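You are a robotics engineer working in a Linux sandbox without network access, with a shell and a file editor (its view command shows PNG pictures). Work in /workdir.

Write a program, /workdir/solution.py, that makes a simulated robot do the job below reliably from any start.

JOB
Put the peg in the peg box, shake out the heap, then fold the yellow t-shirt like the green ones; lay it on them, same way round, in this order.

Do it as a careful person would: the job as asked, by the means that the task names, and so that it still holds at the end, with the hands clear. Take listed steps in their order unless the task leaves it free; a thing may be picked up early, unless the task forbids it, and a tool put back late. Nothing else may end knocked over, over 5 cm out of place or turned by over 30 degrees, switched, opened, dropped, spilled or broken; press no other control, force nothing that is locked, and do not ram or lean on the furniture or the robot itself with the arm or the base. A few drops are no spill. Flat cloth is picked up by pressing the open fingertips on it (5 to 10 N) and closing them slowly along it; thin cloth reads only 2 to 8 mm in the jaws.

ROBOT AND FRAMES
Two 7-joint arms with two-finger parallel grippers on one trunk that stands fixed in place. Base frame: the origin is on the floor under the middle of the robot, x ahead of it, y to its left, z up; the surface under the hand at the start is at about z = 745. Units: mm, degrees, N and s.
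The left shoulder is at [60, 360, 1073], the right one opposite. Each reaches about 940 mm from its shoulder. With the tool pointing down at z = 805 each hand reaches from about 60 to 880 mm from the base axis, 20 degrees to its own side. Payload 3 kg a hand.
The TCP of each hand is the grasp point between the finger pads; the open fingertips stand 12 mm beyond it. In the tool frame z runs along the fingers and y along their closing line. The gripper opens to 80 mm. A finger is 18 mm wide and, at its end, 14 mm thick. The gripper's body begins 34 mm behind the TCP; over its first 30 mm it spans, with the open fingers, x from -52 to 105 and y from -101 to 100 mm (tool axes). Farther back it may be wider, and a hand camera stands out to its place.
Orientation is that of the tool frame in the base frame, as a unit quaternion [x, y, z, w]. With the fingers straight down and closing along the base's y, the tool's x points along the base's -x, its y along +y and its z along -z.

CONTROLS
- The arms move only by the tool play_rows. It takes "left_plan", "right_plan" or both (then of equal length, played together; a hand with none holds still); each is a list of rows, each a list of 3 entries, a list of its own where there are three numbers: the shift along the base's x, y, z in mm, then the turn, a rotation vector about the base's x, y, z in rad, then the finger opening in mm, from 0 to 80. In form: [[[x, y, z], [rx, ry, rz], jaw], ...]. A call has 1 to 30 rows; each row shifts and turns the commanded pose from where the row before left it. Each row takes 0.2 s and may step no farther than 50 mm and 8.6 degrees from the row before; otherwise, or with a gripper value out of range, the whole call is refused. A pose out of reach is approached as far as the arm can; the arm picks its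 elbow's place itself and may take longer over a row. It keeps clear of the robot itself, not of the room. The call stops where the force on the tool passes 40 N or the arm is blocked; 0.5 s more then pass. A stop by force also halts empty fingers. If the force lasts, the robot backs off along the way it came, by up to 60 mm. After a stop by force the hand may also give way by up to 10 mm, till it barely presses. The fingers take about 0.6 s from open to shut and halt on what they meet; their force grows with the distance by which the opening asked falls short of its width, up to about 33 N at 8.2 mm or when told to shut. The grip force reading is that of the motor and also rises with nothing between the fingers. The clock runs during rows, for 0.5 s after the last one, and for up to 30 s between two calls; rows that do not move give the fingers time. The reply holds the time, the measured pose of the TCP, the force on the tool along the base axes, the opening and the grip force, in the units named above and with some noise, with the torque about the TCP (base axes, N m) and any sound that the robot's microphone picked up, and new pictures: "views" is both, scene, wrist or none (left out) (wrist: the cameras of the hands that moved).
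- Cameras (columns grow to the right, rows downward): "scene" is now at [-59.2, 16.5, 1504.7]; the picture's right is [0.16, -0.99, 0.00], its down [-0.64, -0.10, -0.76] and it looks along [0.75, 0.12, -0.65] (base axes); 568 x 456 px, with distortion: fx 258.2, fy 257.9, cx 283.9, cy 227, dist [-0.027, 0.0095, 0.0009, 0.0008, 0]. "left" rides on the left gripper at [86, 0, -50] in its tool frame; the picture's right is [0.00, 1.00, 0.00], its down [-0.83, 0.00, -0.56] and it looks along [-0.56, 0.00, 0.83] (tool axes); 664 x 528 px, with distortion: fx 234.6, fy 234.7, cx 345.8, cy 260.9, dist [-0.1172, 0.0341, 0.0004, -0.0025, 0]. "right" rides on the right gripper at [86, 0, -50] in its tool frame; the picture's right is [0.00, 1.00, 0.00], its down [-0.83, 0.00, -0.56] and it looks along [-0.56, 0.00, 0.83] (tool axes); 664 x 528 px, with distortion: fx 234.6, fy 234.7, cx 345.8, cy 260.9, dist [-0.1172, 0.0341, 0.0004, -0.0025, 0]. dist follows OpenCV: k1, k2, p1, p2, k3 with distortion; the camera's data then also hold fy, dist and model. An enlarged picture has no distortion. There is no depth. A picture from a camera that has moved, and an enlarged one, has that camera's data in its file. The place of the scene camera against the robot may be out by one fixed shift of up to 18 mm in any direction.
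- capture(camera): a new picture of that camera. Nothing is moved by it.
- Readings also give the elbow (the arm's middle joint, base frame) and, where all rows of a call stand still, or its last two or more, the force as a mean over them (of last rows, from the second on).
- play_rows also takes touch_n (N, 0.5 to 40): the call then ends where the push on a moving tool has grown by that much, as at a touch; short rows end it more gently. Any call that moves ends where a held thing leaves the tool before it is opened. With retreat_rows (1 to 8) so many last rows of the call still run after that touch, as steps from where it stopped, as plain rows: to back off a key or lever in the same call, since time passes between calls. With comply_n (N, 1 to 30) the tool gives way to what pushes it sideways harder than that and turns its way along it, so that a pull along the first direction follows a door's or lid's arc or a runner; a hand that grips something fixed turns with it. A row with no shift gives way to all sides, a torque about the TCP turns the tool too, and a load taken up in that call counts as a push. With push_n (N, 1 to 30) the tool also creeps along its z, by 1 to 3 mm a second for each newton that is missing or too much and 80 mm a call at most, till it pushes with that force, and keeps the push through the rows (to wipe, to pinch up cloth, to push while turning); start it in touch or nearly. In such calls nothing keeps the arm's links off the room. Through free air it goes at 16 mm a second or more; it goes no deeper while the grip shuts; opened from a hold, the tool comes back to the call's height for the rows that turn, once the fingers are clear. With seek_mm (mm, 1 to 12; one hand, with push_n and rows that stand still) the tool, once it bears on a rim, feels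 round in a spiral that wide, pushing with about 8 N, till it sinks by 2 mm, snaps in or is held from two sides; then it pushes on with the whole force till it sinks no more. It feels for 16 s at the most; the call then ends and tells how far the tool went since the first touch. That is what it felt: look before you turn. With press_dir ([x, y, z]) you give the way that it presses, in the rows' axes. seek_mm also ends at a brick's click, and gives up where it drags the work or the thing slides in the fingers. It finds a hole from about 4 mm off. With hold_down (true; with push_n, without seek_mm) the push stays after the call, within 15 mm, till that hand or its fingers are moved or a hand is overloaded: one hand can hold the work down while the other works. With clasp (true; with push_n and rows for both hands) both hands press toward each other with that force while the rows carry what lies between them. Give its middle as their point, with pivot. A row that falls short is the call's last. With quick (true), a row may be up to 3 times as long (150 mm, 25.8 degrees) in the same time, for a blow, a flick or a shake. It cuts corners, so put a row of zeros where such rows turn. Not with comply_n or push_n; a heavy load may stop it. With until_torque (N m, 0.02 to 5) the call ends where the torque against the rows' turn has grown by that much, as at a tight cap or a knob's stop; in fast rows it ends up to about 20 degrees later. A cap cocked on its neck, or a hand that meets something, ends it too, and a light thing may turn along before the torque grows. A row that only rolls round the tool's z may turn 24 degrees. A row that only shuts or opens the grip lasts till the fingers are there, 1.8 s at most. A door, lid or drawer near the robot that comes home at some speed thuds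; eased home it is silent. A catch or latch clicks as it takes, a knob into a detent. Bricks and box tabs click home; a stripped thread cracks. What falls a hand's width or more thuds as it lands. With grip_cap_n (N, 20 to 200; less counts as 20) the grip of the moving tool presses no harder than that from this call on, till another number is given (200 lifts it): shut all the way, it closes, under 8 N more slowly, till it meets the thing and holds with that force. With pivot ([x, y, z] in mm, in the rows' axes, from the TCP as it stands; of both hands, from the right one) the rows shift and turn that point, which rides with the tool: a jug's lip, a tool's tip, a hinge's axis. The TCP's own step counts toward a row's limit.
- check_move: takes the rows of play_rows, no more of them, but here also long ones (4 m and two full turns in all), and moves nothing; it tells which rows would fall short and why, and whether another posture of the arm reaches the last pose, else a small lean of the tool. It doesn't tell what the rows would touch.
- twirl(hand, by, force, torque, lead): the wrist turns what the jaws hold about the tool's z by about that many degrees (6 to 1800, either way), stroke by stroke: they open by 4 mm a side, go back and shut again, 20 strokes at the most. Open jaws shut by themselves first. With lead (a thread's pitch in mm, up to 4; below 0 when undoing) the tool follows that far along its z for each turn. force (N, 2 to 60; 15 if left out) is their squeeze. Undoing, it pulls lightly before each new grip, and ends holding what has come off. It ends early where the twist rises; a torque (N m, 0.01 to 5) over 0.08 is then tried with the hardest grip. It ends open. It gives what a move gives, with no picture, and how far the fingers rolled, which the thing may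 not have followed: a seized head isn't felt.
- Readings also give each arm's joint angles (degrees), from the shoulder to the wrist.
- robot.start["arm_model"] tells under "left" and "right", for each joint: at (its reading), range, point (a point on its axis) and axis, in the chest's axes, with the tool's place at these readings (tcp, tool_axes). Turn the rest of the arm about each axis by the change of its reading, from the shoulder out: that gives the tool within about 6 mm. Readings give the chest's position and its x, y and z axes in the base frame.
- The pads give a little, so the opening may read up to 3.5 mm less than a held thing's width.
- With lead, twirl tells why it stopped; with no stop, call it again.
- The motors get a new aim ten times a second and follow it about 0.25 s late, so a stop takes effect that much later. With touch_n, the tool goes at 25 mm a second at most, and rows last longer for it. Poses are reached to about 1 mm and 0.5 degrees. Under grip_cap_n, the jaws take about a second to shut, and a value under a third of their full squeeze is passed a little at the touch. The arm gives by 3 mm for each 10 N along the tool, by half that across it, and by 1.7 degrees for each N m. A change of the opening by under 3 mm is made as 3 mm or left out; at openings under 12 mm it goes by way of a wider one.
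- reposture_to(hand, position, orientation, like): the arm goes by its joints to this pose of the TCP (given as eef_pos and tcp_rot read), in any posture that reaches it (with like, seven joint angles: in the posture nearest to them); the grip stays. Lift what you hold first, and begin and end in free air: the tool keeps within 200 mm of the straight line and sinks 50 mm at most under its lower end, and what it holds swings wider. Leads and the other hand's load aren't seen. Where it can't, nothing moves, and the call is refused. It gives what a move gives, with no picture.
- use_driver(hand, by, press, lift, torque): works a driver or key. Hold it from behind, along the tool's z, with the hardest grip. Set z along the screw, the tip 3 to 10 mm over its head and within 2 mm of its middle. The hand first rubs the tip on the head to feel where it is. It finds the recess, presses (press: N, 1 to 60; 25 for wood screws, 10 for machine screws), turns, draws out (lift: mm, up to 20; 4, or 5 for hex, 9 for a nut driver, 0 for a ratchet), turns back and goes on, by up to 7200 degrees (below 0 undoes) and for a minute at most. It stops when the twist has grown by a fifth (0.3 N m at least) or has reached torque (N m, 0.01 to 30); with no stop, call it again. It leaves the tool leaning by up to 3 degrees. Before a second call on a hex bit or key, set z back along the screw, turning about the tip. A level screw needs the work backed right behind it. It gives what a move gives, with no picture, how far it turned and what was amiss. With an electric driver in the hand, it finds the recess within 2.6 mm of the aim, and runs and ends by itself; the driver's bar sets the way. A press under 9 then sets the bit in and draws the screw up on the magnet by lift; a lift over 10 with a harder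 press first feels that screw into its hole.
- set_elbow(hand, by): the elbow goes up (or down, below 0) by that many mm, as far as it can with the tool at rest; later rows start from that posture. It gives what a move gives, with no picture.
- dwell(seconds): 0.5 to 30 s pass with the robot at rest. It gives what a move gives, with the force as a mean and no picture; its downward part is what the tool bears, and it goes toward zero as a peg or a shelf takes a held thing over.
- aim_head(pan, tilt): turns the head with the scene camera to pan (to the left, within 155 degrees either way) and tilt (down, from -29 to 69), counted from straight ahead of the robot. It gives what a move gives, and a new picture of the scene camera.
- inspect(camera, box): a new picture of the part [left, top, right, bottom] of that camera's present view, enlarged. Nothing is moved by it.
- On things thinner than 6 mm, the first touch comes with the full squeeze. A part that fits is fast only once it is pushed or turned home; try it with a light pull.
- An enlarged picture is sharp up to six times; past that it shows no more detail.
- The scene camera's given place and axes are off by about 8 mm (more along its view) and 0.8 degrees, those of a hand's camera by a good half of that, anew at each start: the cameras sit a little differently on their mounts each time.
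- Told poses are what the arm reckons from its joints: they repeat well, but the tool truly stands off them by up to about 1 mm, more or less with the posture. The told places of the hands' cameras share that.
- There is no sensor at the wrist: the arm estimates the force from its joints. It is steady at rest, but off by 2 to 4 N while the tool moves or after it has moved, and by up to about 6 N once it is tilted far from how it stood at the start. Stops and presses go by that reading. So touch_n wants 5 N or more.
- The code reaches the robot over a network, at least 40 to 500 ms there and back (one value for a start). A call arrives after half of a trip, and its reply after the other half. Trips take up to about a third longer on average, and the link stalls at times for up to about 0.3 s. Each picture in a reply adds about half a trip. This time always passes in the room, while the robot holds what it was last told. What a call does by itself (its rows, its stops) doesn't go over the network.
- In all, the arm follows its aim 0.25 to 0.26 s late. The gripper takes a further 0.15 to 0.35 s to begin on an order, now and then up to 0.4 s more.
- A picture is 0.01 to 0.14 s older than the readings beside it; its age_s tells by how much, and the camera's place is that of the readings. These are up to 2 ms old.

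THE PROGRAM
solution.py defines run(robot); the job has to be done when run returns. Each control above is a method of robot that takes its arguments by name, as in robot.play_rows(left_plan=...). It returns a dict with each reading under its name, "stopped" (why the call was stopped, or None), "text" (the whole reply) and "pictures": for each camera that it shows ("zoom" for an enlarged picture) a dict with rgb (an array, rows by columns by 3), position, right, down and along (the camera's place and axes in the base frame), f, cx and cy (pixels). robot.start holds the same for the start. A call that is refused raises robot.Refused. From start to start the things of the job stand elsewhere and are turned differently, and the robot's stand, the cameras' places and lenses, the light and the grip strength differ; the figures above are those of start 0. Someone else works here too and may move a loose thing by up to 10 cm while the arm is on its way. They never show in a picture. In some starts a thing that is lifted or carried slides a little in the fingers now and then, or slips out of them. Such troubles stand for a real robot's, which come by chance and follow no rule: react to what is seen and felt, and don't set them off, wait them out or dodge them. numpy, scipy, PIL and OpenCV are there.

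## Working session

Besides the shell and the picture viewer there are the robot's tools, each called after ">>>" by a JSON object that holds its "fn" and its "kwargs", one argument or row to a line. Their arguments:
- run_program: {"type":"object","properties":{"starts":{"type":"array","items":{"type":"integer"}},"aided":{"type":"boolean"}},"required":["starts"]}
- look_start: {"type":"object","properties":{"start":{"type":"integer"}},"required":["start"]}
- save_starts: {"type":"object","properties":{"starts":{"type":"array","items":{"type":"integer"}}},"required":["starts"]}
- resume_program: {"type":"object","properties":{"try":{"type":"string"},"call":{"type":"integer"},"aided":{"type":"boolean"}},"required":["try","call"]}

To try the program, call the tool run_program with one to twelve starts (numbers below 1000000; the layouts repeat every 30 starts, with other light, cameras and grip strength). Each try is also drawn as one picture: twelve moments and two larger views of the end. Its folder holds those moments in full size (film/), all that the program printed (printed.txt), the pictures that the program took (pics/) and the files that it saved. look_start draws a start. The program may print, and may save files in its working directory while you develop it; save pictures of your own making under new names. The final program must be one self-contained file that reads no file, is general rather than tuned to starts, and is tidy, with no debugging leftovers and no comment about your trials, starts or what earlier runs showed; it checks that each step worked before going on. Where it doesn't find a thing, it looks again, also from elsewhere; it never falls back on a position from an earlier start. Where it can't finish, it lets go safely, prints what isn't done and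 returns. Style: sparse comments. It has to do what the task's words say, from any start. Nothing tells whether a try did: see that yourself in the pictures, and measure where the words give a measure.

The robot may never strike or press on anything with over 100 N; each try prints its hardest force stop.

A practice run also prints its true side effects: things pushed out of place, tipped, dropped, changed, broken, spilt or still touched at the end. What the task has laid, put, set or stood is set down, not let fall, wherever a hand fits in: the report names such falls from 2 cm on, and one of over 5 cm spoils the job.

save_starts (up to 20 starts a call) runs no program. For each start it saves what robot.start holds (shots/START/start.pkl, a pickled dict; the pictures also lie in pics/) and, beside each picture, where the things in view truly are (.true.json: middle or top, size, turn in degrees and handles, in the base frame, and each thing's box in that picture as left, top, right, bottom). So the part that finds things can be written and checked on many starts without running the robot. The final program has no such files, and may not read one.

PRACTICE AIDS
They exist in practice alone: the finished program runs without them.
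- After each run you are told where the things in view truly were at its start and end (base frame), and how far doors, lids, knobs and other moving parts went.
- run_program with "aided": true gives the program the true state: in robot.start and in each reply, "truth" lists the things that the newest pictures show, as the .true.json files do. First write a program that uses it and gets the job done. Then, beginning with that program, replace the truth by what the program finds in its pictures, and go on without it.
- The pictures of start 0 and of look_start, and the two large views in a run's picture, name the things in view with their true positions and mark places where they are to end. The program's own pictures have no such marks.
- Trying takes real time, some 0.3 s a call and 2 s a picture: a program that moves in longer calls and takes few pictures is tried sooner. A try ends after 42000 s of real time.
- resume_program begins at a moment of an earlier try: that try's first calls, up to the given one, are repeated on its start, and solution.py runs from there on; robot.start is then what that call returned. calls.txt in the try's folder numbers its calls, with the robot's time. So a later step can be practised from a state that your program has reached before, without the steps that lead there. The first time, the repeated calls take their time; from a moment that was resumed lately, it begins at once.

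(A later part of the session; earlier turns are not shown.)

>>> {"fn": "run_program", "kwargs": {
  "starts": [1,14,12,8,16,0,2,3,9,4,6,7],
  "aided": true
}}

```text
start 1: the program ran to its end; ended at 74 s after 31 calls; force stops 0; side effects: none; picture: runs/006_start1/film.png
truly, at the start (base frame, mm): peg middle [644.0, 435.0, 763.0], turned 93.0 degrees; peg pot top [685.0, 317.0, 759.0], turned -90.0 degrees; yellow t-shirt middle [773.0, -251.0, 777.0], its own corners (two of the hem, then the upper outer ends) [[698.0, -276.0, 746.0], [766.0, -249.0, 746.0], [847.0, -333.0, 746.0], [700.0, -191.0, 746.0]], the middle of its top edge [860.0, -250.0, 750.0], 20% lying open; peg box middle [685.0, 317.0, 777.0], turned -90.0 degrees; small board middle [685.0, 365.0, 750.0], turned -90.0 degrees; folded green t-shirt middle [448.0, 397.0, 776.0], turned -97.0 degrees; folded green t-shirt middle [458.0, 394.0, 755.0], turned -100.0 degrees
truly, at the end (base frame, mm): peg middle [644.0, 435.0, 763.0], turned 93.0 degrees; peg pot top [685.0, 317.0, 759.0], turned -90.0 degrees; yellow t-shirt middle [415.0, -78.0, 754.0], its own corners (two of the hem, then the upper outer ends) [[613.0, 80.0, 747.0], [605.0, -233.0, 756.0], [311.0, -269.0, 759.0], [307.0, -59.0, 791.0]], the middle of its top edge [362.0, -33.0, 747.0], 62% lying open; peg box middle [685.0, 317.0, 777.0], turned -90.0 degrees; small board middle [685.0, 365.0, 750.0], turned -90.0 degrees; folded green t-shirt middle [448.0, 397.0, 776.0], turned -97.0 degrees; folded green t-shirt middle [458.0, 394.0, 755.0], turned -100.0 degrees
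rows=4 | l [580.7, 61.4, 759.4] o=0.0 F=[-2.1, 0.3, 6.3] q=[3, 42, 25, 112, -32, 32, 44]
      T [[613, 82, 749], [605, -233, 756], [311, -269, 759], [307, -59, 792], [362, -33, 747]] {'top_z': 792.0, 'lies_open': 0.62}
#25 +2634 t=66.9 play_rows quick=True rows=13 | l [569.4, 225.8, 896.1] o=40.0 F=[0.8, 0.2, -0.3] q=[-19, 14, 33, 131, -13, 36, 17]
      T [[613, 80, 747], [605, -233, 756], [311, -269, 759], [307, -59, 791], [362, -33, 747]] {'top_z': 791.0, 'lies_open': 0.62}
#26 +2636 t=None inspect camera=scene box=[150, 60, 510, 400]
      T [[613, 80, 747], [605, -233, 756], [311, -269, 759], [307, -59, 791], [362, -33, 747]] {'top_z': 791.0, 'lies_open': 0.62}
#27 +2641 t=68.5 play_rows quick=True rows=9 | r [339.5, -288.4, 803.8] o=40.0 F=[0.6, -0.9, 0.5] q=[-38, 2, 45, 173, -23, 4, -59] TEXT ['right hand out of reach, approached as far as the arm can: row 1 (row 1: joint 4 at its end (1 is at the shoulder); short by 11.0 mm and 0.0 degrees)']
      T [[613, 80, 747], [605, -233, 756], [311, -269, 759], [307, -59, 791], [362, -33, 747]] {'top_z': 791.0, 'lies_open': 0.62}
#28 +2650 t=70.7 play_rows views=wrist push_n=7 rows=4 | r [339.5, -288.2, 792.6] o=0.0 F=[0.0, -1.1, 0.7] q=[-24, 6, 24, 170, -48, 4, -41]
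      T [[613, 80, 747], [605, -233, 756], [311, -269, 759], [307, -59, 791], [362, -33, 747]] {'top_z': 791.0, 'lies_open': 0.62}
#29 +2654 t=72.1 play_rows quick=True rows=19 | r [340.1, -283.8, 804.9] o=0.0 F=[0.8, -2.5, 1.0] q=[-39, 2, 48, 173, -21, 4, -60] TEXT ['right hand out of reach, approached as far as the arm can: row 1 (row 1: joint 4 at its end (1 is at the shoulder); short by 19.0 mm and 0.0 degrees)']
      T [[613, 80, 747], [605, -233, 756], [311, -269, 759], [307, -59, 791], [362, -33, 747]] {'top_z': 791.0, 'lies_open': 0.62}
#30 +2656 t=None inspect camera=scene box=[150, 60, 510, 400]
      T [[613, 80, 747], [605, -233, 756], [311, -269, 759], [307, -59, 791], [362, -33, 747]] {'top_z': 791.0, 'lies_open': 0.62}
#31 +2663 t=73.7 play_rows quick=True views=both rows=10 | l [569.8, 225.2, 931.2] o=40.0 F=[-1.7, 0.2, -0.8] q=[-20, 9, 35, 131, -8, 41, 14] | r [340.3, -283.8, 805.0] o=40.0 F=[1.2, -1.6, 0.2] q=[-39, 2, 48, 173, -21, 4, -60] TEXT ['right hand out of reach, approached as far as the arm can: row 2 (row 2: joint 4 at its end (1 is at the shoulder); short by 35.0 mm and 0.0 degrees)']
      T [[613, 80, 747], [605, -233, 756], [311, -269, 759], [307, -59, 791], [362, -33, 747]] {'top_z': 791.0, 'lies_open': 0.62}

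start 14: the program ran to its end; ended at 82 s after 27 calls; force stops 0; side effects: none; picture: runs/006_start14/film.png
truly, at the start (base frame, mm): peg middle [597.0, 519.0, 763.0], turned 123.0 degrees; peg pot top [631.0, 367.0, 759.0], turned -90.0 degrees; yellow t-shirt middle [765.0, -211.0, 777.0], its own corners (two of the hem, then the upper outer ends) [[686.0, -208.0, 746.0], [759.0, -207.0, 746.0], [804.0, -314.0, 746.0], [718.0, -129.0, 746.0]], the middle of its top edge [846.0, -242.0, 750.0], 21% lying open; folded green t-shirt middle [393.0, 455.0, 776.0], turned -88.0 degrees; folded green t-shirt middle [403.0, 460.0, 755.0], turned -90.0 degrees; peg box middle [631.0, 367.0, 777.0], turned -90.0 degrees; small board middle [631.0, 415.0, 750.0], turned -90.0 degrees
truly, at the end (base frame, mm): peg middle [597.0, 519.0, 763.0], turned 123.0 degrees; peg pot top [631.0, 367.0, 759.0], turned -90.0 degrees; yellow t-shirt middle [616.0, -44.0, 753.0], its own corners (two of the hem, then the upper outer ends) [[415.0, -7.0, 756.0], [421.0, -182.0, 751.0], [693.0, -241.0, 759.0], [680.0, -19.0, 772.0]], the middle of its top edge [628.0, -3.0, 751.0], 55% lying open; peg box middle [631.0, 367.0, 777.0], turned -90.0 degrees; folded green t-shirt middle [393.0, 455.0, 776.0], turned -88.0 degrees; small board middle [631.0, 415.0, 750.0], turned -90.0 degrees; folded green t-shirt middle [403.0, 460.0, 755.0], turned -90.0 degrees
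56], [421, -182, 751], [693, -241, 759], [680, -19, 772], [628, -3, 751]] {'top_z': 790.0, 'lies_open': 0.55}
#22 +2843 t=69.6 play_rows quick=True rows=7 | l [448.8, -128.5, 843.1] o=39.8 F=[1.0, 1.5, -0.2] q=[22, 36, 31, 109, -26, 41, 72] | r [660.0, -230.4, 826.7] o=39.6 F=[-0.6, 2.0, -0.1] q=[11, 31, 0, 113, 0, 34, 8] TEXT ['left hand out of reach, approached as far as the arm can: row 5 (row 5: the arm would meet the other arm; short by 57.0 mm and 0.0 degrees)']
      T [[415, -7, 756], [421, -182, 751], [693, -241, 759], [680, -19, 772], [628, -3, 751]] {'top_z': 790.0, 'lies_open': 0.55}
#23 +2856 t=72.6 play_rows views=wrist push_n=7 rows=10 | l [449.0, -128.4, 817.6] o=0.0 F=[-1.3, 0.6, 2.6] q=[23, 38, 29, 109, -28, 39, 73] | r [660.3, -229.8, 798.6] o=0.0 F=[-1.2, 1.9, 0.0] q=[11, 35, 0, 112, 0, 32, 8]
      T [[415, -7, 756], [421, -182, 751], [693, -241, 759], [680, -19, 772], [628, -3, 751]] {'top_z': 790.0, 'lies_open': 0.55}
#24 +2876 t=76.6 play_rows views=both rows=12 | l [448.9, -120.8, 827.9] o=0.0 F=[-0.7, 1.0, 1.5] q=[22, 36, 29, 110, -27, 39, 72] | r [650.5, -96.6, 903.4] o=0.0 F=[-0.2, 2.4, 0.9] q=[-35, 71, 81, 99, -73, 78, 57] TEXT ['right hand out of reach, approached as far as the arm can: row 7 (row 7: the arm would meet the other arm; short by 19.0 mm and 0.0 degrees)']
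      T [[415, -7, 756], [421, -182, 751], [693, -241, 759], [680, -19, 772], [628, -3, 751]] {'top_z': 790.0, 'lies_open': 0.55}
#25 +2887 t=79.2 play_rows quick=True rows=7 | l [448.8, -120.4, 871.5] o=40.0 F=[1.6, 0.9, 0.6] q=[-3, 49, 61, 108, -53, 57, 87] | r [650.5, -96.7, 974.2] o=40.0 F=[-1.0, 0.8, -0.6] q=[-36, 67, 86, 98, -68, 83, 56] TEXT ['left hand out of reach, approached as far as the arm can: row 3 (row 3: the arm would meet the other arm; short by 26.0 mm and 0.0 degrees)']
      T [[415, -7, 756], [421, -182, 751], [693, -241, 759], [680, -19, 772], [628, -3, 751]] {'top_z': 790.0, 'lies_open': 0.55}
#26 +2888 t=None inspect camera=scene box=[150, 60, 510, 400]
      T [[415, -7, 756], [421, -182, 751], [693, -241, 759], [680, -19, 772], [628, -3, 751]] {'top_z': 790.0, 'lies_open': 0.55}
#27 +2904 t=81.9 play_rows quick=True views=both rows=10 | l [519.7, 379.7, 1050.9] o=40.0 F=[0.0, -0.1, 0.3] q=[-95, 61, 110, 131, -56, 84, -5] | r [617.0, -22.9, 1152.0] o=80.0 F=[-1.6, 1.8, -1.2] q=[-11, 59, 89, 59, -49, 113, 55]
      T [[415, -7, 756], [421, -182, 751], [693, -241, 759], [680, -19, 772], [628, -3, 751]] {'top_z': 790.0, 'lies_open': 0.55}

start 12: the program ran to its end; ended at 57 s after 22 calls; force stops 0; side effects: none; picture: runs/006_start12/film.png
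truly, at the start (base frame, mm): peg middle [646.0, 445.0, 763.0], turned -68.0 degrees; peg pot top [635.0, 317.0, 759.0], turned -90.0 degrees; yellow t-shirt middle [729.0, -288.0, 777.0], its own corners (two of the hem, then the upper outer ends) [[651.0, -301.0, 746.0], [722.0, -285.0, 746.0], [788.0, -381.0, 746.0], [667.0, -217.0, 746.0]], the middle of its top edge [815.0, -302.0, 750.0], 21% lying open; peg box middle [635.0, 317.0, 777.0], turned -90.0 degrees; folded green t-shirt middle [407.0, 408.0, 776.0], turned -93.0 degrees; small board middle [635.0, 365.0, 750.0], turned -90.0 degrees; folded green t-shirt middle [417.0, 408.0, 755.0], turned -95.0 degrees
truly, at the end (base frame, mm): peg middle [646.0, 445.0, 763.0], turned -68.0 degrees; peg pot top [635.0, 317.0, 759.0], turned -90.0 degrees; yellow t-shirt middle [421.0, -53.0, 751.0], its own corners (two of the hem, then the upper outer ends) [[646.0, 77.0, 747.0], [605.0, -240.0, 755.0], [318.0, -267.0, 755.0], [333.0, 201.0, 751.0]], the middle of its top edge [368.0, -37.0, 748.0], 77% lying open; folded green t-shirt middle [407.0, 408.0, 776.0], turned -93.0 degrees; peg box middle [635.0, 317.0, 777.0], turned -90.0 degrees; folded green t-shirt middle [417.0, 408.0, 755.0], turned -95.0 degrees; small board middle [635.0, 365.0, 750.0], turned -90.0 degrees; red-checked towel middle [770.0, 586.0, 771.0], its own corners [[755.0, 566.0, 746.0], [872.0, 549.0, 752.0], [746.0, 543.0, 794.0], [638.0, 554.0, 754.0]], 16% lying open
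 4 at its end (1 is at the shoulder); short by 12.0 mm and 0.0 degrees)']
      T [[646, 77, 747], [605, -240, 755], [318, -267, 755], [329, 199, 753], [368, -37, 748]] {'top_z': 771.0, 'lies_open': 0.77}
#16 +1773 t=39.4 play_rows views=wrist push_n=7 rows=4 | l [339.0, 184.5, 820.8] o=0.0 F=[0.4, 1.6, 0.9] q=[10, 0, 21, 168, -2, 11, -55] | r [339.0, -294.4, 793.4] o=0.0 F=[0.1, -0.1, 3.1] q=[-22, 6, 23, 171, -43, 4, -45]
      T [[646, 77, 747], [605, -240, 755], [318, -267, 755], [329, 199, 753], [368, -37, 748]] {'top_z': 771.0, 'lies_open': 0.77}
#17 +1782 t=41.2 play_rows quick=True rows=9 | l [339.6, 184.2, 859.7] o=0.0 F=[0.3, 0.9, 0.7] q=[13, -9, 21, 168, 9, 20, -63] | r [339.3, -295.5, 800.5] o=0.0 F=[0.5, 0.8, 1.3] q=[-30, 3, 34, 173, -28, 4, -57] TEXT ["right hand out of reach, approached as far as the arm can: row 1 (row 1: the arm would meet the robot's body; short by 58.0 mm and 0.0 degrees)"]
      T [[646, 77, 747], [605, -240, 755], [318, -267, 755], [329, 199, 753], [368, -37, 748]] {'top_z': 771.0, 'lies_open': 0.77}
#18 +1804 t=45.8 play_rows quick=True rows=11 | l [701.4, 188.2, 1199.7] o=0.0 F=[3.4, 1.0, -1.9] q=[5, 20, 12, 72, -4, 87, -72] | r [701.8, -298.1, 1201.0] o=0.0 F=[0.7, -1.0, 0.0] q=[-35, 23, 53, 77, -18, 87, -74]
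      T [[646, 77, 747], [605, -240, 755], [318, -267, 755], [329, 199, 753], [368, -37, 748]] {'top_z': 771.0, 'lies_open': 0.77}
#19 +1807 t=None inspect camera=scene box=[150, 60, 510, 400]
      T [[646, 77, 747], [605, -240, 755], [318, -267, 755], [329, 199, 753], [368, -37, 748]] {'top_z': 771.0, 'lies_open': 0.77}
#20 +1846 t=51.1 play_rows quick=True rows=12 | l [307.5, 186.1, 764.5] o=0.0 F=[0.5, 1.0, -0.4] q=[34, 14, -7, 168, -30, -3, -32] | r [307.7, -295.0, 762.8] o=0.0 F=[0.2, -0.3, 1.2] q=[-102, -20, 141, 165, 96, 12, -146]
      T [[646, 77, 747], [605, -240, 755], [318, -267, 755], [329, 199, 753], [368, -37, 748]] {'top_z': 771.0, 'lies_open': 0.77}
#21 +1857 t=None inspect camera=scene box=[150, 60, 510, 400]
      T [[646, 77, 747], [605, -240, 755], [318, -267, 755], [329, 199, 753], [368, -37, 748]] {'top_z': 771.0, 'lies_open': 0.77}
#22 +1931 t=56.5 play_rows quick=True views=both rows=10 | l [520.2, 380.4, 1049.6] o=40.0 F=[1.7, 0.6, 0.6] q=[-14, -13, 11, 136, 3, 56, -50] | r [550.7, -67.7, 1152.5] o=80.1 F=[-0.2, -1.1, 0.5] q=[-92, -51, 84, 84, 51, 114, -1]
      T [[646, 77, 747], [605, -240, 755], [318, -267, 755], [333, 201, 751], [368, -37, 748]] {'top_z': 771.0, 'lies_open': 0.77}

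start 8: the program ran to its end; ended at 70 s after 27 calls; force stops 0; side effects: none; picture: runs/006_start8/film.png
truly, at the start (base frame, mm): peg middle [639.0, 434.0, 763.0], turned -10.0 degrees; peg pot top [649.0, 317.0, 759.0], turned -85.0 degrees; yellow t-shirt middle [746.0, -299.0, 777.0], its own corners (two of the hem, then the upper outer ends) [[668.0, -312.0, 746.0], [739.0, -297.0, 746.0], [805.0, -393.0, 746.0], [684.0, -228.0, 746.0]], the middle of its top edge [832.0, -314.0, 750.0], 21% lying open; peg box middle [649.0, 317.0, 777.0], turned -85.0 degrees; small board middle [645.0, 365.0, 750.0], turned -85.0 degrees; folded green t-shirt middle [394.0, 381.0, 776.0], turned -82.0 degrees; folded green t-shirt middle [406.0, 391.0, 755.0], turned -84.0 degrees; red-checked towel middle [770.0, 586.0, 771.0], its own corners [[755.0, 566.0, 746.0], [873.0, 549.0, 752.0], [746.0, 543.0, 794.0], [638.0, 554.0, 754.0]], 16% lying open
truly, at the end (base frame, mm): peg middle [639.0, 434.0, 763.0], turned -10.0 degrees; peg pot top [649.0, 317.0, 759.0], turned -85.0 degrees; yellow t-shirt middle [612.0, -96.0, 754.0], its own corners (two of the hem, then the upper outer ends) [[414.0, -70.0, 762.0], [416.0, -226.0, 751.0], [697.0, -287.0, 759.0], [691.0, -85.0, 775.0]], the middle of its top edge [625.0, -52.0, 751.0], 53% lying open; peg box middle [649.0, 317.0, 777.0], turned -85.0 degrees
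 l [443.8, -191.6, 839.5] o=39.7 F=[1.2, -0.3, 0.3] q=[26, 44, 32, 97, -30, 48, 76] | r [663.2, -281.3, 826.8] o=40.0 F=[0.8, 2.7, 0.3] q=[-2, 31, 9, 114, -8, 34, 10] TEXT ['left hand out of reach, approached as far as the arm can: row 5 (row 5: the arm would meet the other arm; short by 45.0 mm and 0.0 degrees)']
      T [[414, -70, 762], [416, -226, 751], [697, -287, 759], [691, -85, 775], [625, -52, 751]] {'top_z': 799.0, 'lies_open': 0.53}
#23 +2241 t=61.3 play_rows views=wrist push_n=7 rows=4 | l [443.4, -192.1, 824.4] o=0.0 F=[-0.6, -0.1, 0.7] q=[27, 45, 32, 96, -31, 46, 76] | r [663.4, -281.1, 814.6] o=0.0 F=[-0.4, 1.7, 1.3] q=[-2, 32, 9, 114, -9, 33, 10]
      T [[414, -70, 762], [416, -226, 751], [697, -287, 759], [691, -85, 775], [625, -52, 751]] {'top_z': 799.0, 'lies_open': 0.53}
#24 +2255 t=64.5 play_rows views=both rows=12 | l [441.8, -157.2, 838.6] o=0.0 F=[0.9, -1.0, -1.3] q=[23, 39, 32, 104, -30, 44, 75] | r [650.9, -54.9, 854.4] o=0.0 F=[1.3, 0.5, 1.3] q=[15, 36, 13, 100, -11, 44, 30] TEXT ['right hand out of reach, approached as far as the arm can: row 11 (row 11: the arm would meet the other arm; short by 6.0 mm and 0.0 degrees)']
      T [[414, -70, 762], [416, -226, 751], [697, -287, 759], [691, -85, 775], [625, -52, 751]] {'top_z': 799.0, 'lies_open': 0.53}
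#25 +2269 t=68.7 play_rows quick=True rows=7 | l [441.9, -158.0, 903.6] o=40.0 F=[0.5, 0.3, -1.4] q=[106, 50, -64, 102, 51, 62, 27] | r [651.2, -54.8, 925.0] o=40.0 F=[-0.3, -0.3, -0.8] q=[14, 30, 14, 99, -9, 51, 29] TEXT ['left hand out of reach, approached as far as the arm can: row 3 (row 3: the arm would meet the other arm; short by 4.0 mm and 0.0 degrees)']
      T [[414, -70, 762], [416, -226, 751], [697, -287, 759], [691, -85, 775], [625, -52, 751]] {'top_z': 799.0, 'lies_open': 0.53}
#26 +2271 t=None inspect camera=scene box=[150, 60, 510, 400]
      T [[414, -70, 762], [416, -226, 751], [697, -287, 759], [691, -85, 775], [625, -52, 751]] {'top_z': 799.0, 'lies_open': 0.53}
#27 +2278 t=70.0 play_rows quick=True views=both rows=10 | l [442.1, -157.9, 912.4] o=40.0 F=[0.6, 1.1, 2.0] q=[107, 50, -64, 102, 50, 62, 27] | r [651.4, -55.2, 959.5] o=40.0 F=[-0.4, 1.1, -1.2] q=[14, 27, 14, 98, -8, 55, 29] TEXT ['left hand out of reach, approached as far as the arm can: row 2 (row 2: the arm would meet the other arm; short by 26.0 mm and 0.0 degrees)']
      T [[414, -70, 762], [416, -226, 751], [697, -287, 759], [691, -85, 775], [625, -52, 751]] {'top_z': 799.0, 'lies_open': 0.53}

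start 16: the program ran to its end; ended at 57 s after 26 calls; force stops 0; side effects: none; picture: runs/006_start16/film.png
truly, at the start (base frame, mm): peg middle [635.0, 385.0, 763.0], turned -15.0 degrees; peg pot top [635.0, 267.0, 759.0], turned -90.0 degrees; yellow t-shirt middle [713.0, -329.0, 777.0], its own corners (two of the hem, then the upper outer ends) [[634.0, -333.0, 746.0], [706.0, -326.0, 746.0], [762.0, -429.0, 746.0], [659.0, -252.0, 746.0]], the middle of its top edge [797.0, -353.0, 750.0], 21% lying open; peg box middle [635.0, 267.0, 777.0], turned -90.0 degrees; small board middle [635.0, 315.0, 750.0], turned -90.0 degrees; folded green t-shirt middle [407.0, 366.0, 776.0], turned -94.0 degrees; folded green t-shirt middle [417.0, 365.0, 755.0], turned -97.0 degrees
truly, at the end (base frame, mm): peg pot top [635.0, 267.0, 759.0], turned -90.0 degrees; yellow t-shirt middle [374.0, -94.0, 755.0], its own corners (two of the hem, then the upper outer ends) [[370.0, 109.0, 756.0], [487.0, -96.0, 747.0], [328.0, -347.0, 756.0], [375.0, 98.0, 759.0]], the middle of its top edge [367.0, -112.0, 747.0], 42% lying open; folded green t-shirt middle [407.0, 366.0, 776.0], turned -94.0 degrees; folded green t-shirt middle [417.0, 365.0, 755.0], turned -97.0 degrees; peg box middle [635.0, 267.0, 777.0], turned -90.0 degrees; small board middle [635.0, 315.0, 750.0], turned -90.0 degrees
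_n=7 rows=4 | l [340.1, 90.0, 765.0] o=2.4 F=[0.5, -1.2, 6.3] q=[17, 20, 17, 152, -41, 9, 105]
      T [[361, 115, 761], [487, -91, 747], [334, -341, 788], [363, 110, 761], [366, -104, 747]] {'top_z': 801.0, 'lies_open': 0.41}
#20 +2756 t=50.8 play_rows quick=True rows=13 | l [345.5, 330.3, 903.7] o=40.6 F=[-0.5, -1.6, 1.5] q=[-25, -33, 42, 173, 36, 38, 12]
      T [[370, 109, 756], [487, -96, 747], [334, -341, 788], [375, 98, 759], [367, -112, 747]] {'top_z': 801.0, 'lies_open': 0.41}
#21 +2760 t=None inspect camera=scene box=[150, 60, 510, 400]
      T [[370, 109, 756], [487, -96, 747], [334, -341, 788], [375, 98, 759], [367, -112, 747]] {'top_z': 801.0, 'lies_open': 0.41}
#22 +2802 t=52.2 play_rows quick=True rows=7 | r [333.8, -328.2, 795.5] o=40.2 F=[1.0, 1.7, 1.2] q=[-25, 4, 20, 174, -38, 2, -56] TEXT ['right hand out of reach, approached as far as the arm can: row 1 (row 1: joint 4 at its end (1 is at the shoulder); short by 19.0 mm and 0.0 degrees)']
      T [[370, 109, 756], [487, -96, 747], [328, -347, 756], [375, 98, 759], [367, -112, 747]] {'top_z': 785.0, 'lies_open': 0.42}
#23 +2859 t=54.2 play_rows views=wrist push_n=7 rows=4 | r [334.3, -328.3, 786.2] o=0.0 F=[1.6, 2.2, 0.0] q=[-16, 7, 8, 171, -55, 1, -43]
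      T [[370, 109, 756], [487, -96, 747], [328, -347, 756], [375, 98, 759], [367, -112, 747]] {'top_z': 785.0, 'lies_open': 0.42}
#24 +2871 t=55.3 play_rows quick=True rows=19 | r [332.6, -325.6, 794.8] o=0.0 F=[1.0, 1.1, 0.7] q=[-23, 4, 18, 173, -41, 2, -54] TEXT ["right hand out of reach, approached as far as the arm can: row 1 (row 1: the arm would meet the robot's body; short by 28.0 mm and 0.0 degrees)"]
      T [[370, 109, 756], [487, -96, 747], [328, -347, 756], [375, 98, 759], [367, -112, 747]] {'top_z': 785.0, 'lies_open': 0.42}
#25 +2872 t=None inspect camera=scene box=[150, 60, 510, 400]
      T [[370, 109, 756], [487, -96, 747], [328, -347, 756], [375, 98, 759], [367, -112, 747]] {'top_z': 785.0, 'lies_open': 0.42}
#26 +2882 t=57.0 play_rows quick=True views=both rows=10 | l [345.7, 330.4, 938.8] o=40.6 F=[-1.3, -0.4, 0.8] q=[-24, -42, 38, 172, 33, 48, 13] | r [332.8, -325.6, 794.8] o=39.9 F=[0.5, 1.3, -0.5] q=[-23, 4, 18, 173, -41, 2, -54] TEXT ['right hand out of reach, approached as far as the arm can: row 2 (row 2: joint 4 at its end (1 is at the shoulder); short by 35.0 mm and 0.0 degrees)']
      T [[370, 109, 756], [487, -96, 747], [328, -347, 756], [375, 98, 759], [367, -112, 747]] {'top_z': 785.0, 'lies_open': 0.42}

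start 0: the program ran to its end; ended at 73 s after 26 calls; force stops 0; side effects: tee is still touched; picture: runs/006_start0/film.png
truly, at the start (base frame, mm): peg middle [657.0, 488.0, 763.0], turned 9.0 degrees; peg pot top [685.0, 367.0, 759.0], turned -90.0 degrees; yellow t-shirt middle [844.0, -253.0, 777.0], its own corners (two of the hem, then the upper outer ends) [[767.0, -232.0, 746.0], [839.0, -248.0, 746.0], [859.0, -363.0, 746.0], [817.0, -163.0, 746.0]], the middle of its top edge [916.0, -302.0, 750.0], 20% lying open; peg box middle [685.0, 367.0, 777.0], turned -90.0 degrees; small board middle [685.0, 415.0, 750.0], turned -90.0 degrees; folded green t-shirt middle [444.0, 469.0, 776.0], turned -80.0 degrees; folded green t-shirt middle [455.0, 481.0, 755.0], turned -82.0 degrees
truly, at the end (base frame, mm): peg middle [657.0, 488.0, 763.0], turned 9.0 degrees; peg pot top [685.0, 367.0, 759.0], turned -90.0 degrees; yellow t-shirt middle [697.0, 217.0, 944.0], its own corners (two of the hem, then the upper outer ends) [[587.0, 163.0, 750.0], [684.0, 141.0, 874.0], [699.0, 259.0, 1194.0], [735.0, 236.0, 756.0]], the middle of its top edge [632.0, 231.0, 986.0], 11% lying open; peg box middle [685.0, 367.0, 777.0], turned -90.0 degrees
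 short by 13.0 mm and 0.0 degrees)']
      T [[326, -268, 758], [515, -28, 754], [328, 267, 757], [608, -94, 753], [505, 145, 747]] {'top_z': 776.0, 'lies_open': 0.63}
#21 +2920 t=61.2 play_rows views=wrist push_n=7 rows=4 | r [328.7, -259.2, 787.5] o=0.0 F=[-0.7, -1.0, 2.6] q=[-7, 7, 14, 170, -47, 2, -35]
      T [[326, -268, 758], [515, -28, 754], [328, 267, 757], [608, -94, 753], [505, 145, 747]] {'top_z': 776.0, 'lies_open': 0.63}
#22 +3036 t=65.5 play_rows quick=True rows=10 | l [327.9, 249.3, 812.1] o=4.5 F=[0.9, 0.0, -1.8] q=[123, 6, -88, 172, 40, 9, -95] | r [329.1, -259.9, 802.1] o=0.0 F=[-0.8, -0.1, 1.3] q=[-29, 2, 42, 173, -25, 4, -52] TEXT ['right hand out of reach, approached as far as the arm can: row 1 (row 1: joint 4 at its end (1 is at the shoulder); short by 21.0 mm and 0.0 degrees)']
      T [[327, -263, 758], [513, -22, 754], [327, 267, 805], [605, -90, 753], [501, 150, 747]] {'top_z': 822.0, 'lies_open': 0.62}
#23 +3062 t=66.7 play_rows touch_n=6 rows=30 | l [335.6, 250.1, 819.4] o=4.5 F=[0.9, 0.3, -3.4] q=[130, 9, -95, 171, 44, 13, -98] | r [332.1, -259.6, 805.5] o=0.0 F=[0.7, -0.5, 1.2] q=[-42, 1, 57, 173, -18, 5, -57] TEXT ['right hand out of reach, approached as far as the arm can: row 1 (row 1: joint 4 at its end (1 is at the shoulder); short by 5.0 mm and 0.0 degrees)']
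      T [[327, -261, 758], [513, -22, 754], [334, 267, 812], [604, -90, 753], [501, 150, 747]] {'top_z': 830.0, 'lies_open': 0.62}
#24 +3088 t=67.9 play_rows touch_n=6 rows=25 | l [342.2, 250.2, 826.4] o=4.5 F=[1.5, 0.7, -3.0] q=[133, 12, -98, 170, 45, 16, -100] | r [335.0, -259.7, 807.7] o=0.0 F=[0.3, 0.1, 0.2] q=[-46, 1, 63, 173, -10, 5, -63] TEXT ['right hand out of reach, approached as far as the arm can: row 1 (row 1: joint 4 at its end (1 is at the shoulder); short by 6.0 mm and 0.0 degrees)']
      T [[326, -259, 758], [512, -21, 753], [341, 267, 819], [604, -89, 753], [502, 151, 747]] {'top_z': 837.0, 'lies_open': 0.61}
#25 +3173 t=72.7 play_rows quick=True rows=11 | l [700.6, 238.4, 1200.1] o=4.5 F=[0.8, -1.6, -3.4] q=[56, 30, -64, 74, 27, 91, -94] | r [700.8, -252.5, 1198.3] o=0.0 F=[1.2, -0.3, -0.4] q=[-32, 25, 56, 76, -21, 88, -68]
      T [[587, 163, 750], [680, 162, 868], [700, 256, 1193], [735, 241, 756], [630, 236, 986]] {'top_z': 1210.0, 'lies_open': 0.11}
#26 +3179 t=None inspect camera=scene box=[150, 60, 510, 400]
      T [[587, 163, 750], [681, 149, 873], [698, 258, 1194], [737, 245, 757], [628, 234, 988]] {'top_z': 1211.0, 'lies_open': 0.11}

start 2: the program ran to its end; ended at 74 s after 25 calls; force stops 0; side effects: tee is still touched; picture: runs/006_start2/film.png
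truly, at the start (base frame, mm): peg middle [652.0, 407.0, 763.0], turned 66.0 degrees; peg pot top [635.0, 267.0, 759.0], turned -90.0 degrees; yellow t-shirt middle [779.0, -361.0, 777.0], its own corners (two of the hem, then the upper outer ends) [[701.0, -372.0, 746.0], [772.0, -358.0, 746.0], [837.0, -456.0, 746.0], [718.0, -289.0, 746.0]], the middle of its top edge [865.0, -377.0, 750.0], 21% lying open; peg box middle [635.0, 267.0, 777.0], turned -90.0 degrees; small board middle [635.0, 315.0, 750.0], turned -90.0 degrees
truly, at the end (base frame, mm): peg middle [652.0, 407.0, 763.0], turned 66.0 degrees; peg pot top [635.0, 267.0, 759.0], turned -90.0 degrees; yellow t-shirt middle [694.0, -105.0, 1088.0], its own corners (two of the hem, then the upper outer ends) [[704.0, -269.0, 874.0], [686.0, 46.0, 881.0], [702.0, 141.0, 1187.0], [701.0, -364.0, 1187.0]], the middle of its top edge [707.0, -92.0, 1122.0], 13% lying open
top_z': 768.0, 'lies_open': 0.64}
#19 +2921 t=58.9 play_rows quick=True views=wrist rows=7 | r [523.6, -199.1, 1072.6] o=80.1 F=[-2.8, -0.7, -0.7] q=[113, 49, -103, 123, 31, 75, -96]
      T [[322, -377, 756], [519, -144, 756], [331, 155, 750], [609, -207, 752], [513, 34, 747]] {'top_z': 766.0, 'lies_open': 0.64}
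tip right [ 602.8 -216.4] [-0.81432872  0.58040395]
#20 +3044 t=61.9 play_rows quick=True rows=8 | r [591.4, -209.1, 768.3] o=40.0 F=[0.1, 0.3, 1.4] q=[64, 46, -45, 120, 56, 38, -165]
      T [[322, -377, 756], [519, -144, 756], [331, 155, 750], [610, -207, 749], [513, 34, 747]] {'top_z': 766.0, 'lies_open': 0.64}
#21 +3124 t=64.8 play_rows views=wrist push_n=7 rows=4 | r [592.5, -208.6, 759.6] o=3.9 F=[-0.4, -0.5, 6.6] q=[63, 47, -44, 119, 57, 37, -165]
      T [[322, -376, 756], [518, -145, 761], [331, 155, 750], [606, -217, 746], [514, 31, 748]] {'top_z': 768.0, 'lies_open': 0.62}
#22 +3192 t=67.9 play_rows quick=True rows=10 | l [700.6, 95.4, 1199.3] o=3.4 F=[0.9, -0.3, 0.2] q=[15, 29, 11, 59, -5, 92, -64] | r [699.6, -304.9, 1196.8] o=3.9 F=[-0.5, 1.1, -1.4] q=[57, 36, -77, 77, 35, 92, -105]
      T [[691, -278, 854], [692, 38, 858], [701, 98, 1185], [701, -321, 1183], [706, -87, 1062]] {'top_z': 1199.0, 'lies_open': 0.18}
#23 +3255 t=71.3 play_rows touch_n=6 rows=7 | l [699.0, 146.8, 1199.5] o=3.4 F=[-0.6, -4.0, 1.0] q=[10, 23, 10, 68, -3, 88, -69] | r [700.6, -356.9, 1199.5] o=3.9 F=[-2.1, 3.4, 1.1] q=[53, 35, -77, 77, 35, 93, -109] STOPPED stopped in row 7 (right hand): the force on the tool changed by as much as was asked; the commanded pose now lies on the row's line, as far along as the tool got TEXT ["stopped in row 7 (right hand): the force on the tool changed by as much as was asked; the commanded pose now lies on the row's line, as far along as the tool got"]
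      T [[703, -270, 882], [685, 43, 890], [700, 150, 1185], [702, -373, 1186], [705, -93, 1131]] {'top_z': 1202.0, 'lies_open': 0.13}
#24 +3287 t=73.0 play_rows quick=True rows=5 | l [702.0, 138.6, 1201.6] o=3.4 F=[-0.1, -2.6, -2.5] q=[11, 25, 10, 64, -4, 91, -68] | r [700.9, -346.8, 1198.4] o=3.9 F=[-0.9, 1.4, -1.4] q=[55, 35, -77, 78, 34, 92, -108]
      T [[696, -271, 872], [686, 47, 880], [703, 142, 1187], [702, -363, 1185], [718, -91, 1123]] {'top_z': 1201.0, 'lies_open': 0.13}
#25 +3295 t=None inspect camera=scene box=[150, 60, 510, 400]
      T [[708, -266, 875], [690, 47, 883], [701, 141, 1188], [701, -364, 1187], [708, -92, 1123]] {'top_z': 1203.0, 'lies_open': 0.13}

start 3: the program ran to its end; ended at 74 s after 25 calls; force stops 0; side effects: tee is still touched; picture: runs/006_start3/film.png
truly, at the start (base frame, mm): peg middle [659.0, 342.0, 763.0], turned -34.0 degrees; peg pot top [685.0, 217.0, 759.0], turned -90.0 degrees; yellow t-shirt middle [810.0, -370.0, 777.0], its own corners (two of the hem, then the upper outer ends) [[732.0, -384.0, 746.0], [803.0, -368.0, 746.0], [870.0, -463.0, 746.0], [746.0, -300.0, 746.0]], the middle of its top edge [896.0, -383.0, 750.0], 21% lying open; peg box middle [685.0, 217.0, 777.0], turned -90.0 degrees; folded green t-shirt middle [436.0, 304.0, 776.0], turned -97.0 degrees; small board middle [685.0, 265.0, 750.0], turned -90.0 degrees; folded green t-shirt middle [446.0, 300.0, 755.0], turned -100.0 degrees
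truly, at the end (base frame, mm): peg middle [659.0, 342.0, 763.0], turned -34.0 degrees; peg pot top [685.0, 217.0, 759.0], turned -90.0 degrees; yellow t-shirt middle [696.0, -155.0, 1088.0], its own corners (two of the hem, then the upper outer ends) [[707.0, -305.0, 879.0], [701.0, -7.0, 886.0], [699.0, 109.0, 1178.0], [701.0, -420.0, 1186.0]], the middle of its top edge [709.0, -155.0, 1108.0], 13% lying open; peg box middle [685.0, 217.0, 777.0], turned -90.0 degrees
pect camera=scene box=[150, 60, 510, 400]
      T [[329, -419, 760], [516, -191, 758], [327, 115, 746], [615, -286, 752], [543, -33, 747]] {'top_z': 779.0, 'lies_open': 0.67}
#18 +2532 t=None inspect camera=scene box=[150, 160, 510, 400]
      T [[329, -419, 760], [516, -191, 758], [327, 115, 746], [615, -286, 752], [543, -33, 747]] {'top_z': 779.0, 'lies_open': 0.67}
#19 +2702 t=55.7 play_rows quick=True views=wrist rows=7 | r [530.8, -166.9, 1072.4] o=80.1 F=[1.4, -3.1, -1.5] q=[110, 53, -101, 118, 35, 79, -96]
      T [[320, -417, 753], [516, -191, 758], [327, 115, 746], [615, -286, 752], [543, -33, 747]] {'top_z': 778.0, 'lies_open': 0.69}
tip right [ 610.  -299.2] [-0.70908021  0.70512783]
#20 +2770 t=58.5 play_rows quick=True rows=7 | r [601.2, -289.0, 768.4] o=39.9 F=[1.1, -0.5, 0.1] q=[60, 49, -50, 121, 62, 41, -167]
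      T [[320, -417, 753], [516, -191, 758], [327, 114, 746], [615, -286, 751], [543, -33, 747]] {'top_z': 778.0, 'lies_open': 0.69}
#21 +2959 t=64.9 play_rows views=wrist push_n=7 rows=4 | r [601.5, -289.2, 758.9] o=3.9 F=[0.3, -2.9, 7.0] q=[59, 50, -48, 120, 62, 40, -167]
      T [[321, -417, 753], [515, -191, 760], [327, 114, 746], [609, -295, 746], [543, -37, 748]] {'top_z': 778.0, 'lies_open': 0.67}
#22 +3053 t=68.1 play_rows quick=True rows=10 | l [700.2, 44.9, 1200.2] o=2.4 F=[-0.3, -0.5, 0.4] q=[24, 30, 3, 57, -2, 88, -62] | r [699.9, -354.9, 1197.1] o=3.9 F=[3.3, -1.0, -0.8] q=[55, 38, -81, 78, 38, 93, -110]
      T [[685, -311, 853], [685, -2, 855], [699, 59, 1179], [701, -365, 1184], [705, -152, 1035]] {'top_z': 1202.0, 'lies_open': 0.18}
#23 +3120 t=71.7 play_rows touch_n=6 rows=7 | l [699.7, 109.1, 1200.5] o=2.4 F=[-0.8, -3.7, -1.3] q=[19, 26, 2, 62, -1, 91, -68] | r [699.4, -419.3, 1200.4] o=3.9 F=[1.5, 2.3, -1.9] q=[48, 38, -79, 76, 37, 94, -115]
      T [[703, -306, 891], [696, -10, 897], [700, 116, 1178], [700, -429, 1187], [710, -155, 1122]] {'top_z': 1206.0, 'lies_open': 0.11}
#24 +3152 t=73.5 play_rows quick=True rows=5 | l [701.3, 100.2, 1199.3] o=2.4 F=[0.2, -0.7, -2.5] q=[20, 28, 3, 60, -1, 91, -66] | r [701.4, -408.0, 1198.4] o=3.9 F=[1.9, 1.6, -4.1] q=[49, 37, -79, 77, 36, 93, -114]
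      T [[692, -307, 878], [695, -5, 883], [701, 109, 1177], [703, -418, 1185], [722, -154, 1106]] {'top_z': 1201.0, 'lies_open': 0.14}
#25 +3158 t=None inspect camera=scene box=[150, 60, 510, 400]
      T [[695, -304, 879], [697, -5, 885], [699, 109, 1179], [701, -420, 1187], [706, -155, 1109]] {'top_z': 1203.0, 'lies_open': 0.12}

start 9: the program ran to its end; ended at 80 s after 25 calls; force stops 0; side effects: tee is still touched; picture: runs/006_start9/film.png
truly, at the start (base frame, mm): peg middle [650.0, 216.0, 763.0], turned 91.0 degrees; peg pot top [635.0, 67.0, 759.0], turned -90.0 degrees; yellow t-shirt middle [673.0, -548.0, 777.0], its own corners (two of the hem, then the upper outer ends) [[595.0, -563.0, 746.0], [666.0, -546.0, 746.0], [735.0, -640.0, 746.0], [608.0, -479.0, 746.0]], the middle of its top edge [759.0, -560.0, 750.0], 21% lying open; folded green t-shirt middle [407.0, 143.0, 776.0], turned -92.0 degrees; folded green t-shirt middle [417.0, 144.0, 755.0], turned -95.0 degrees; peg box middle [635.0, 67.0, 777.0], turned -90.0 degrees; small board middle [635.0, 115.0, 750.0], turned -90.0 degrees
truly, at the end (base frame, mm): peg middle [650.0, 216.0, 763.0], turned 91.0 degrees; peg pot top [635.0, 67.0, 759.0], turned -90.0 degrees; yellow t-shirt middle [697.0, -252.0, 1087.0], its own corners (two of the hem, then the upper outer ends) [[697.0, -401.0, 867.0], [696.0, -90.0, 900.0], [704.0, -4.0, 1173.0], [700.0, -512.0, 1187.0]], the middle of its top edge [721.0, -248.0, 1108.0], 13% lying open; peg box middle [635.0, 67.0, 777.0], turned -90.0 degrees
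': 766.0, 'lies_open': 0.63}
#19 +2839 t=59.7 play_rows quick=True views=wrist rows=7 | r [535.7, -359.4, 1071.3] o=79.9 F=[-3.0, 0.1, -0.9] q=[-36, -15, 39, 132, -8, 60, -83]
      T [[328, -517, 747], [527, -295, 757], [333, 19, 746], [603, -367, 755], [514, -123, 747]] {'top_z': 765.0, 'lies_open': 0.63}
tip right [ 600.8 -382.4] [-0.77628266  0.63038498]
#20 +3011 t=64.0 play_rows quick=True rows=8 | r [591.1, -372.9, 769.8] o=40.0 F=[-1.3, -0.4, -1.2] q=[-33, 34, 28, 127, -37, 26, -116]
      T [[328, -517, 747], [527, -295, 757], [333, 19, 746], [604, -367, 754], [514, -123, 747]] {'top_z': 765.0, 'lies_open': 0.63}
#21 +3149 t=70.5 play_rows views=wrist push_n=7 rows=4 | r [591.0, -373.6, 759.3] o=4.0 F=[-0.8, 0.3, 6.8] q=[-32, 36, 26, 126, -38, 26, -115]
      T [[328, -516, 747], [525, -296, 764], [333, 19, 746], [598, -378, 747], [515, -126, 749]] {'top_z': 765.0, 'lies_open': 0.62}
#22 +3208 t=73.9 play_rows quick=True rows=10 | l [700.2, -59.8, 1198.9] o=2.2 F=[0.5, 1.5, -2.1] q=[38, 32, -8, 57, 5, 74, -59] | r [699.4, -459.1, 1195.9] o=4.0 F=[-0.8, 0.5, -2.8] q=[-37, 19, 36, 78, -11, 85, -92]
      T [[708, -415, 841], [721, -105, 877], [706, -44, 1173], [700, -469, 1183], [725, -235, 1058]] {'top_z': 1197.0, 'lies_open': 0.15}
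#23 +3279 t=77.4 play_rows touch_n=6 rows=7 | l [699.8, -6.4, 1200.3] o=2.2 F=[1.3, -2.5, -2.4] q=[35, 31, -9, 57, 5, 82, -62] | r [700.4, -512.2, 1200.4] o=4.0 F=[-0.6, 2.8, -0.7] q=[-39, 22, 34, 73, -12, 87, -96] STOPPED stopped in row 7 (left hand): the force on the tool changed by as much as was asked; the commanded pose now lies on the row's line, as far along as the tool got TEXT ["stopped in row 7 (left hand): the force on the tool changed by as much as was asked; the commanded pose now lies on the row's line, as far along as the tool got"]
      T [[697, -401, 881], [692, -90, 913], [703, 6, 1173], [701, -521, 1187], [710, -247, 1122]] {'top_z': 1202.0, 'lies_open': 0.12}
#24 +3324 t=79.4 play_rows quick=True rows=5 | l [701.6, -17.8, 1199.6] o=2.2 F=[2.7, -1.0, -3.8] q=[35, 32, -7, 55, 4, 82, -61] | r [700.6, -504.7, 1198.9] o=4.0 F=[0.0, 0.1, -3.0] q=[-38, 21, 33, 74, -11, 87, -96]
      T [[694, -407, 868], [691, -95, 897], [705, -5, 1172], [702, -514, 1186], [712, -249, 1106]] {'top_z': 1199.0, 'lies_open': 0.13}
#25 +3336 t=None inspect camera=scene box=[150, 60, 510, 400]
      T [[699, -402, 867], [695, -91, 900], [704, -4, 1173], [700, -512, 1187], [724, -248, 1109]] {'top_z': 1200.0, 'lies_open': 0.14}

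start 4: the program ran to its end; ended at 82 s after 25 calls; force stops 0; side effects: tee is still touched; picture: runs/006_start4/film.png
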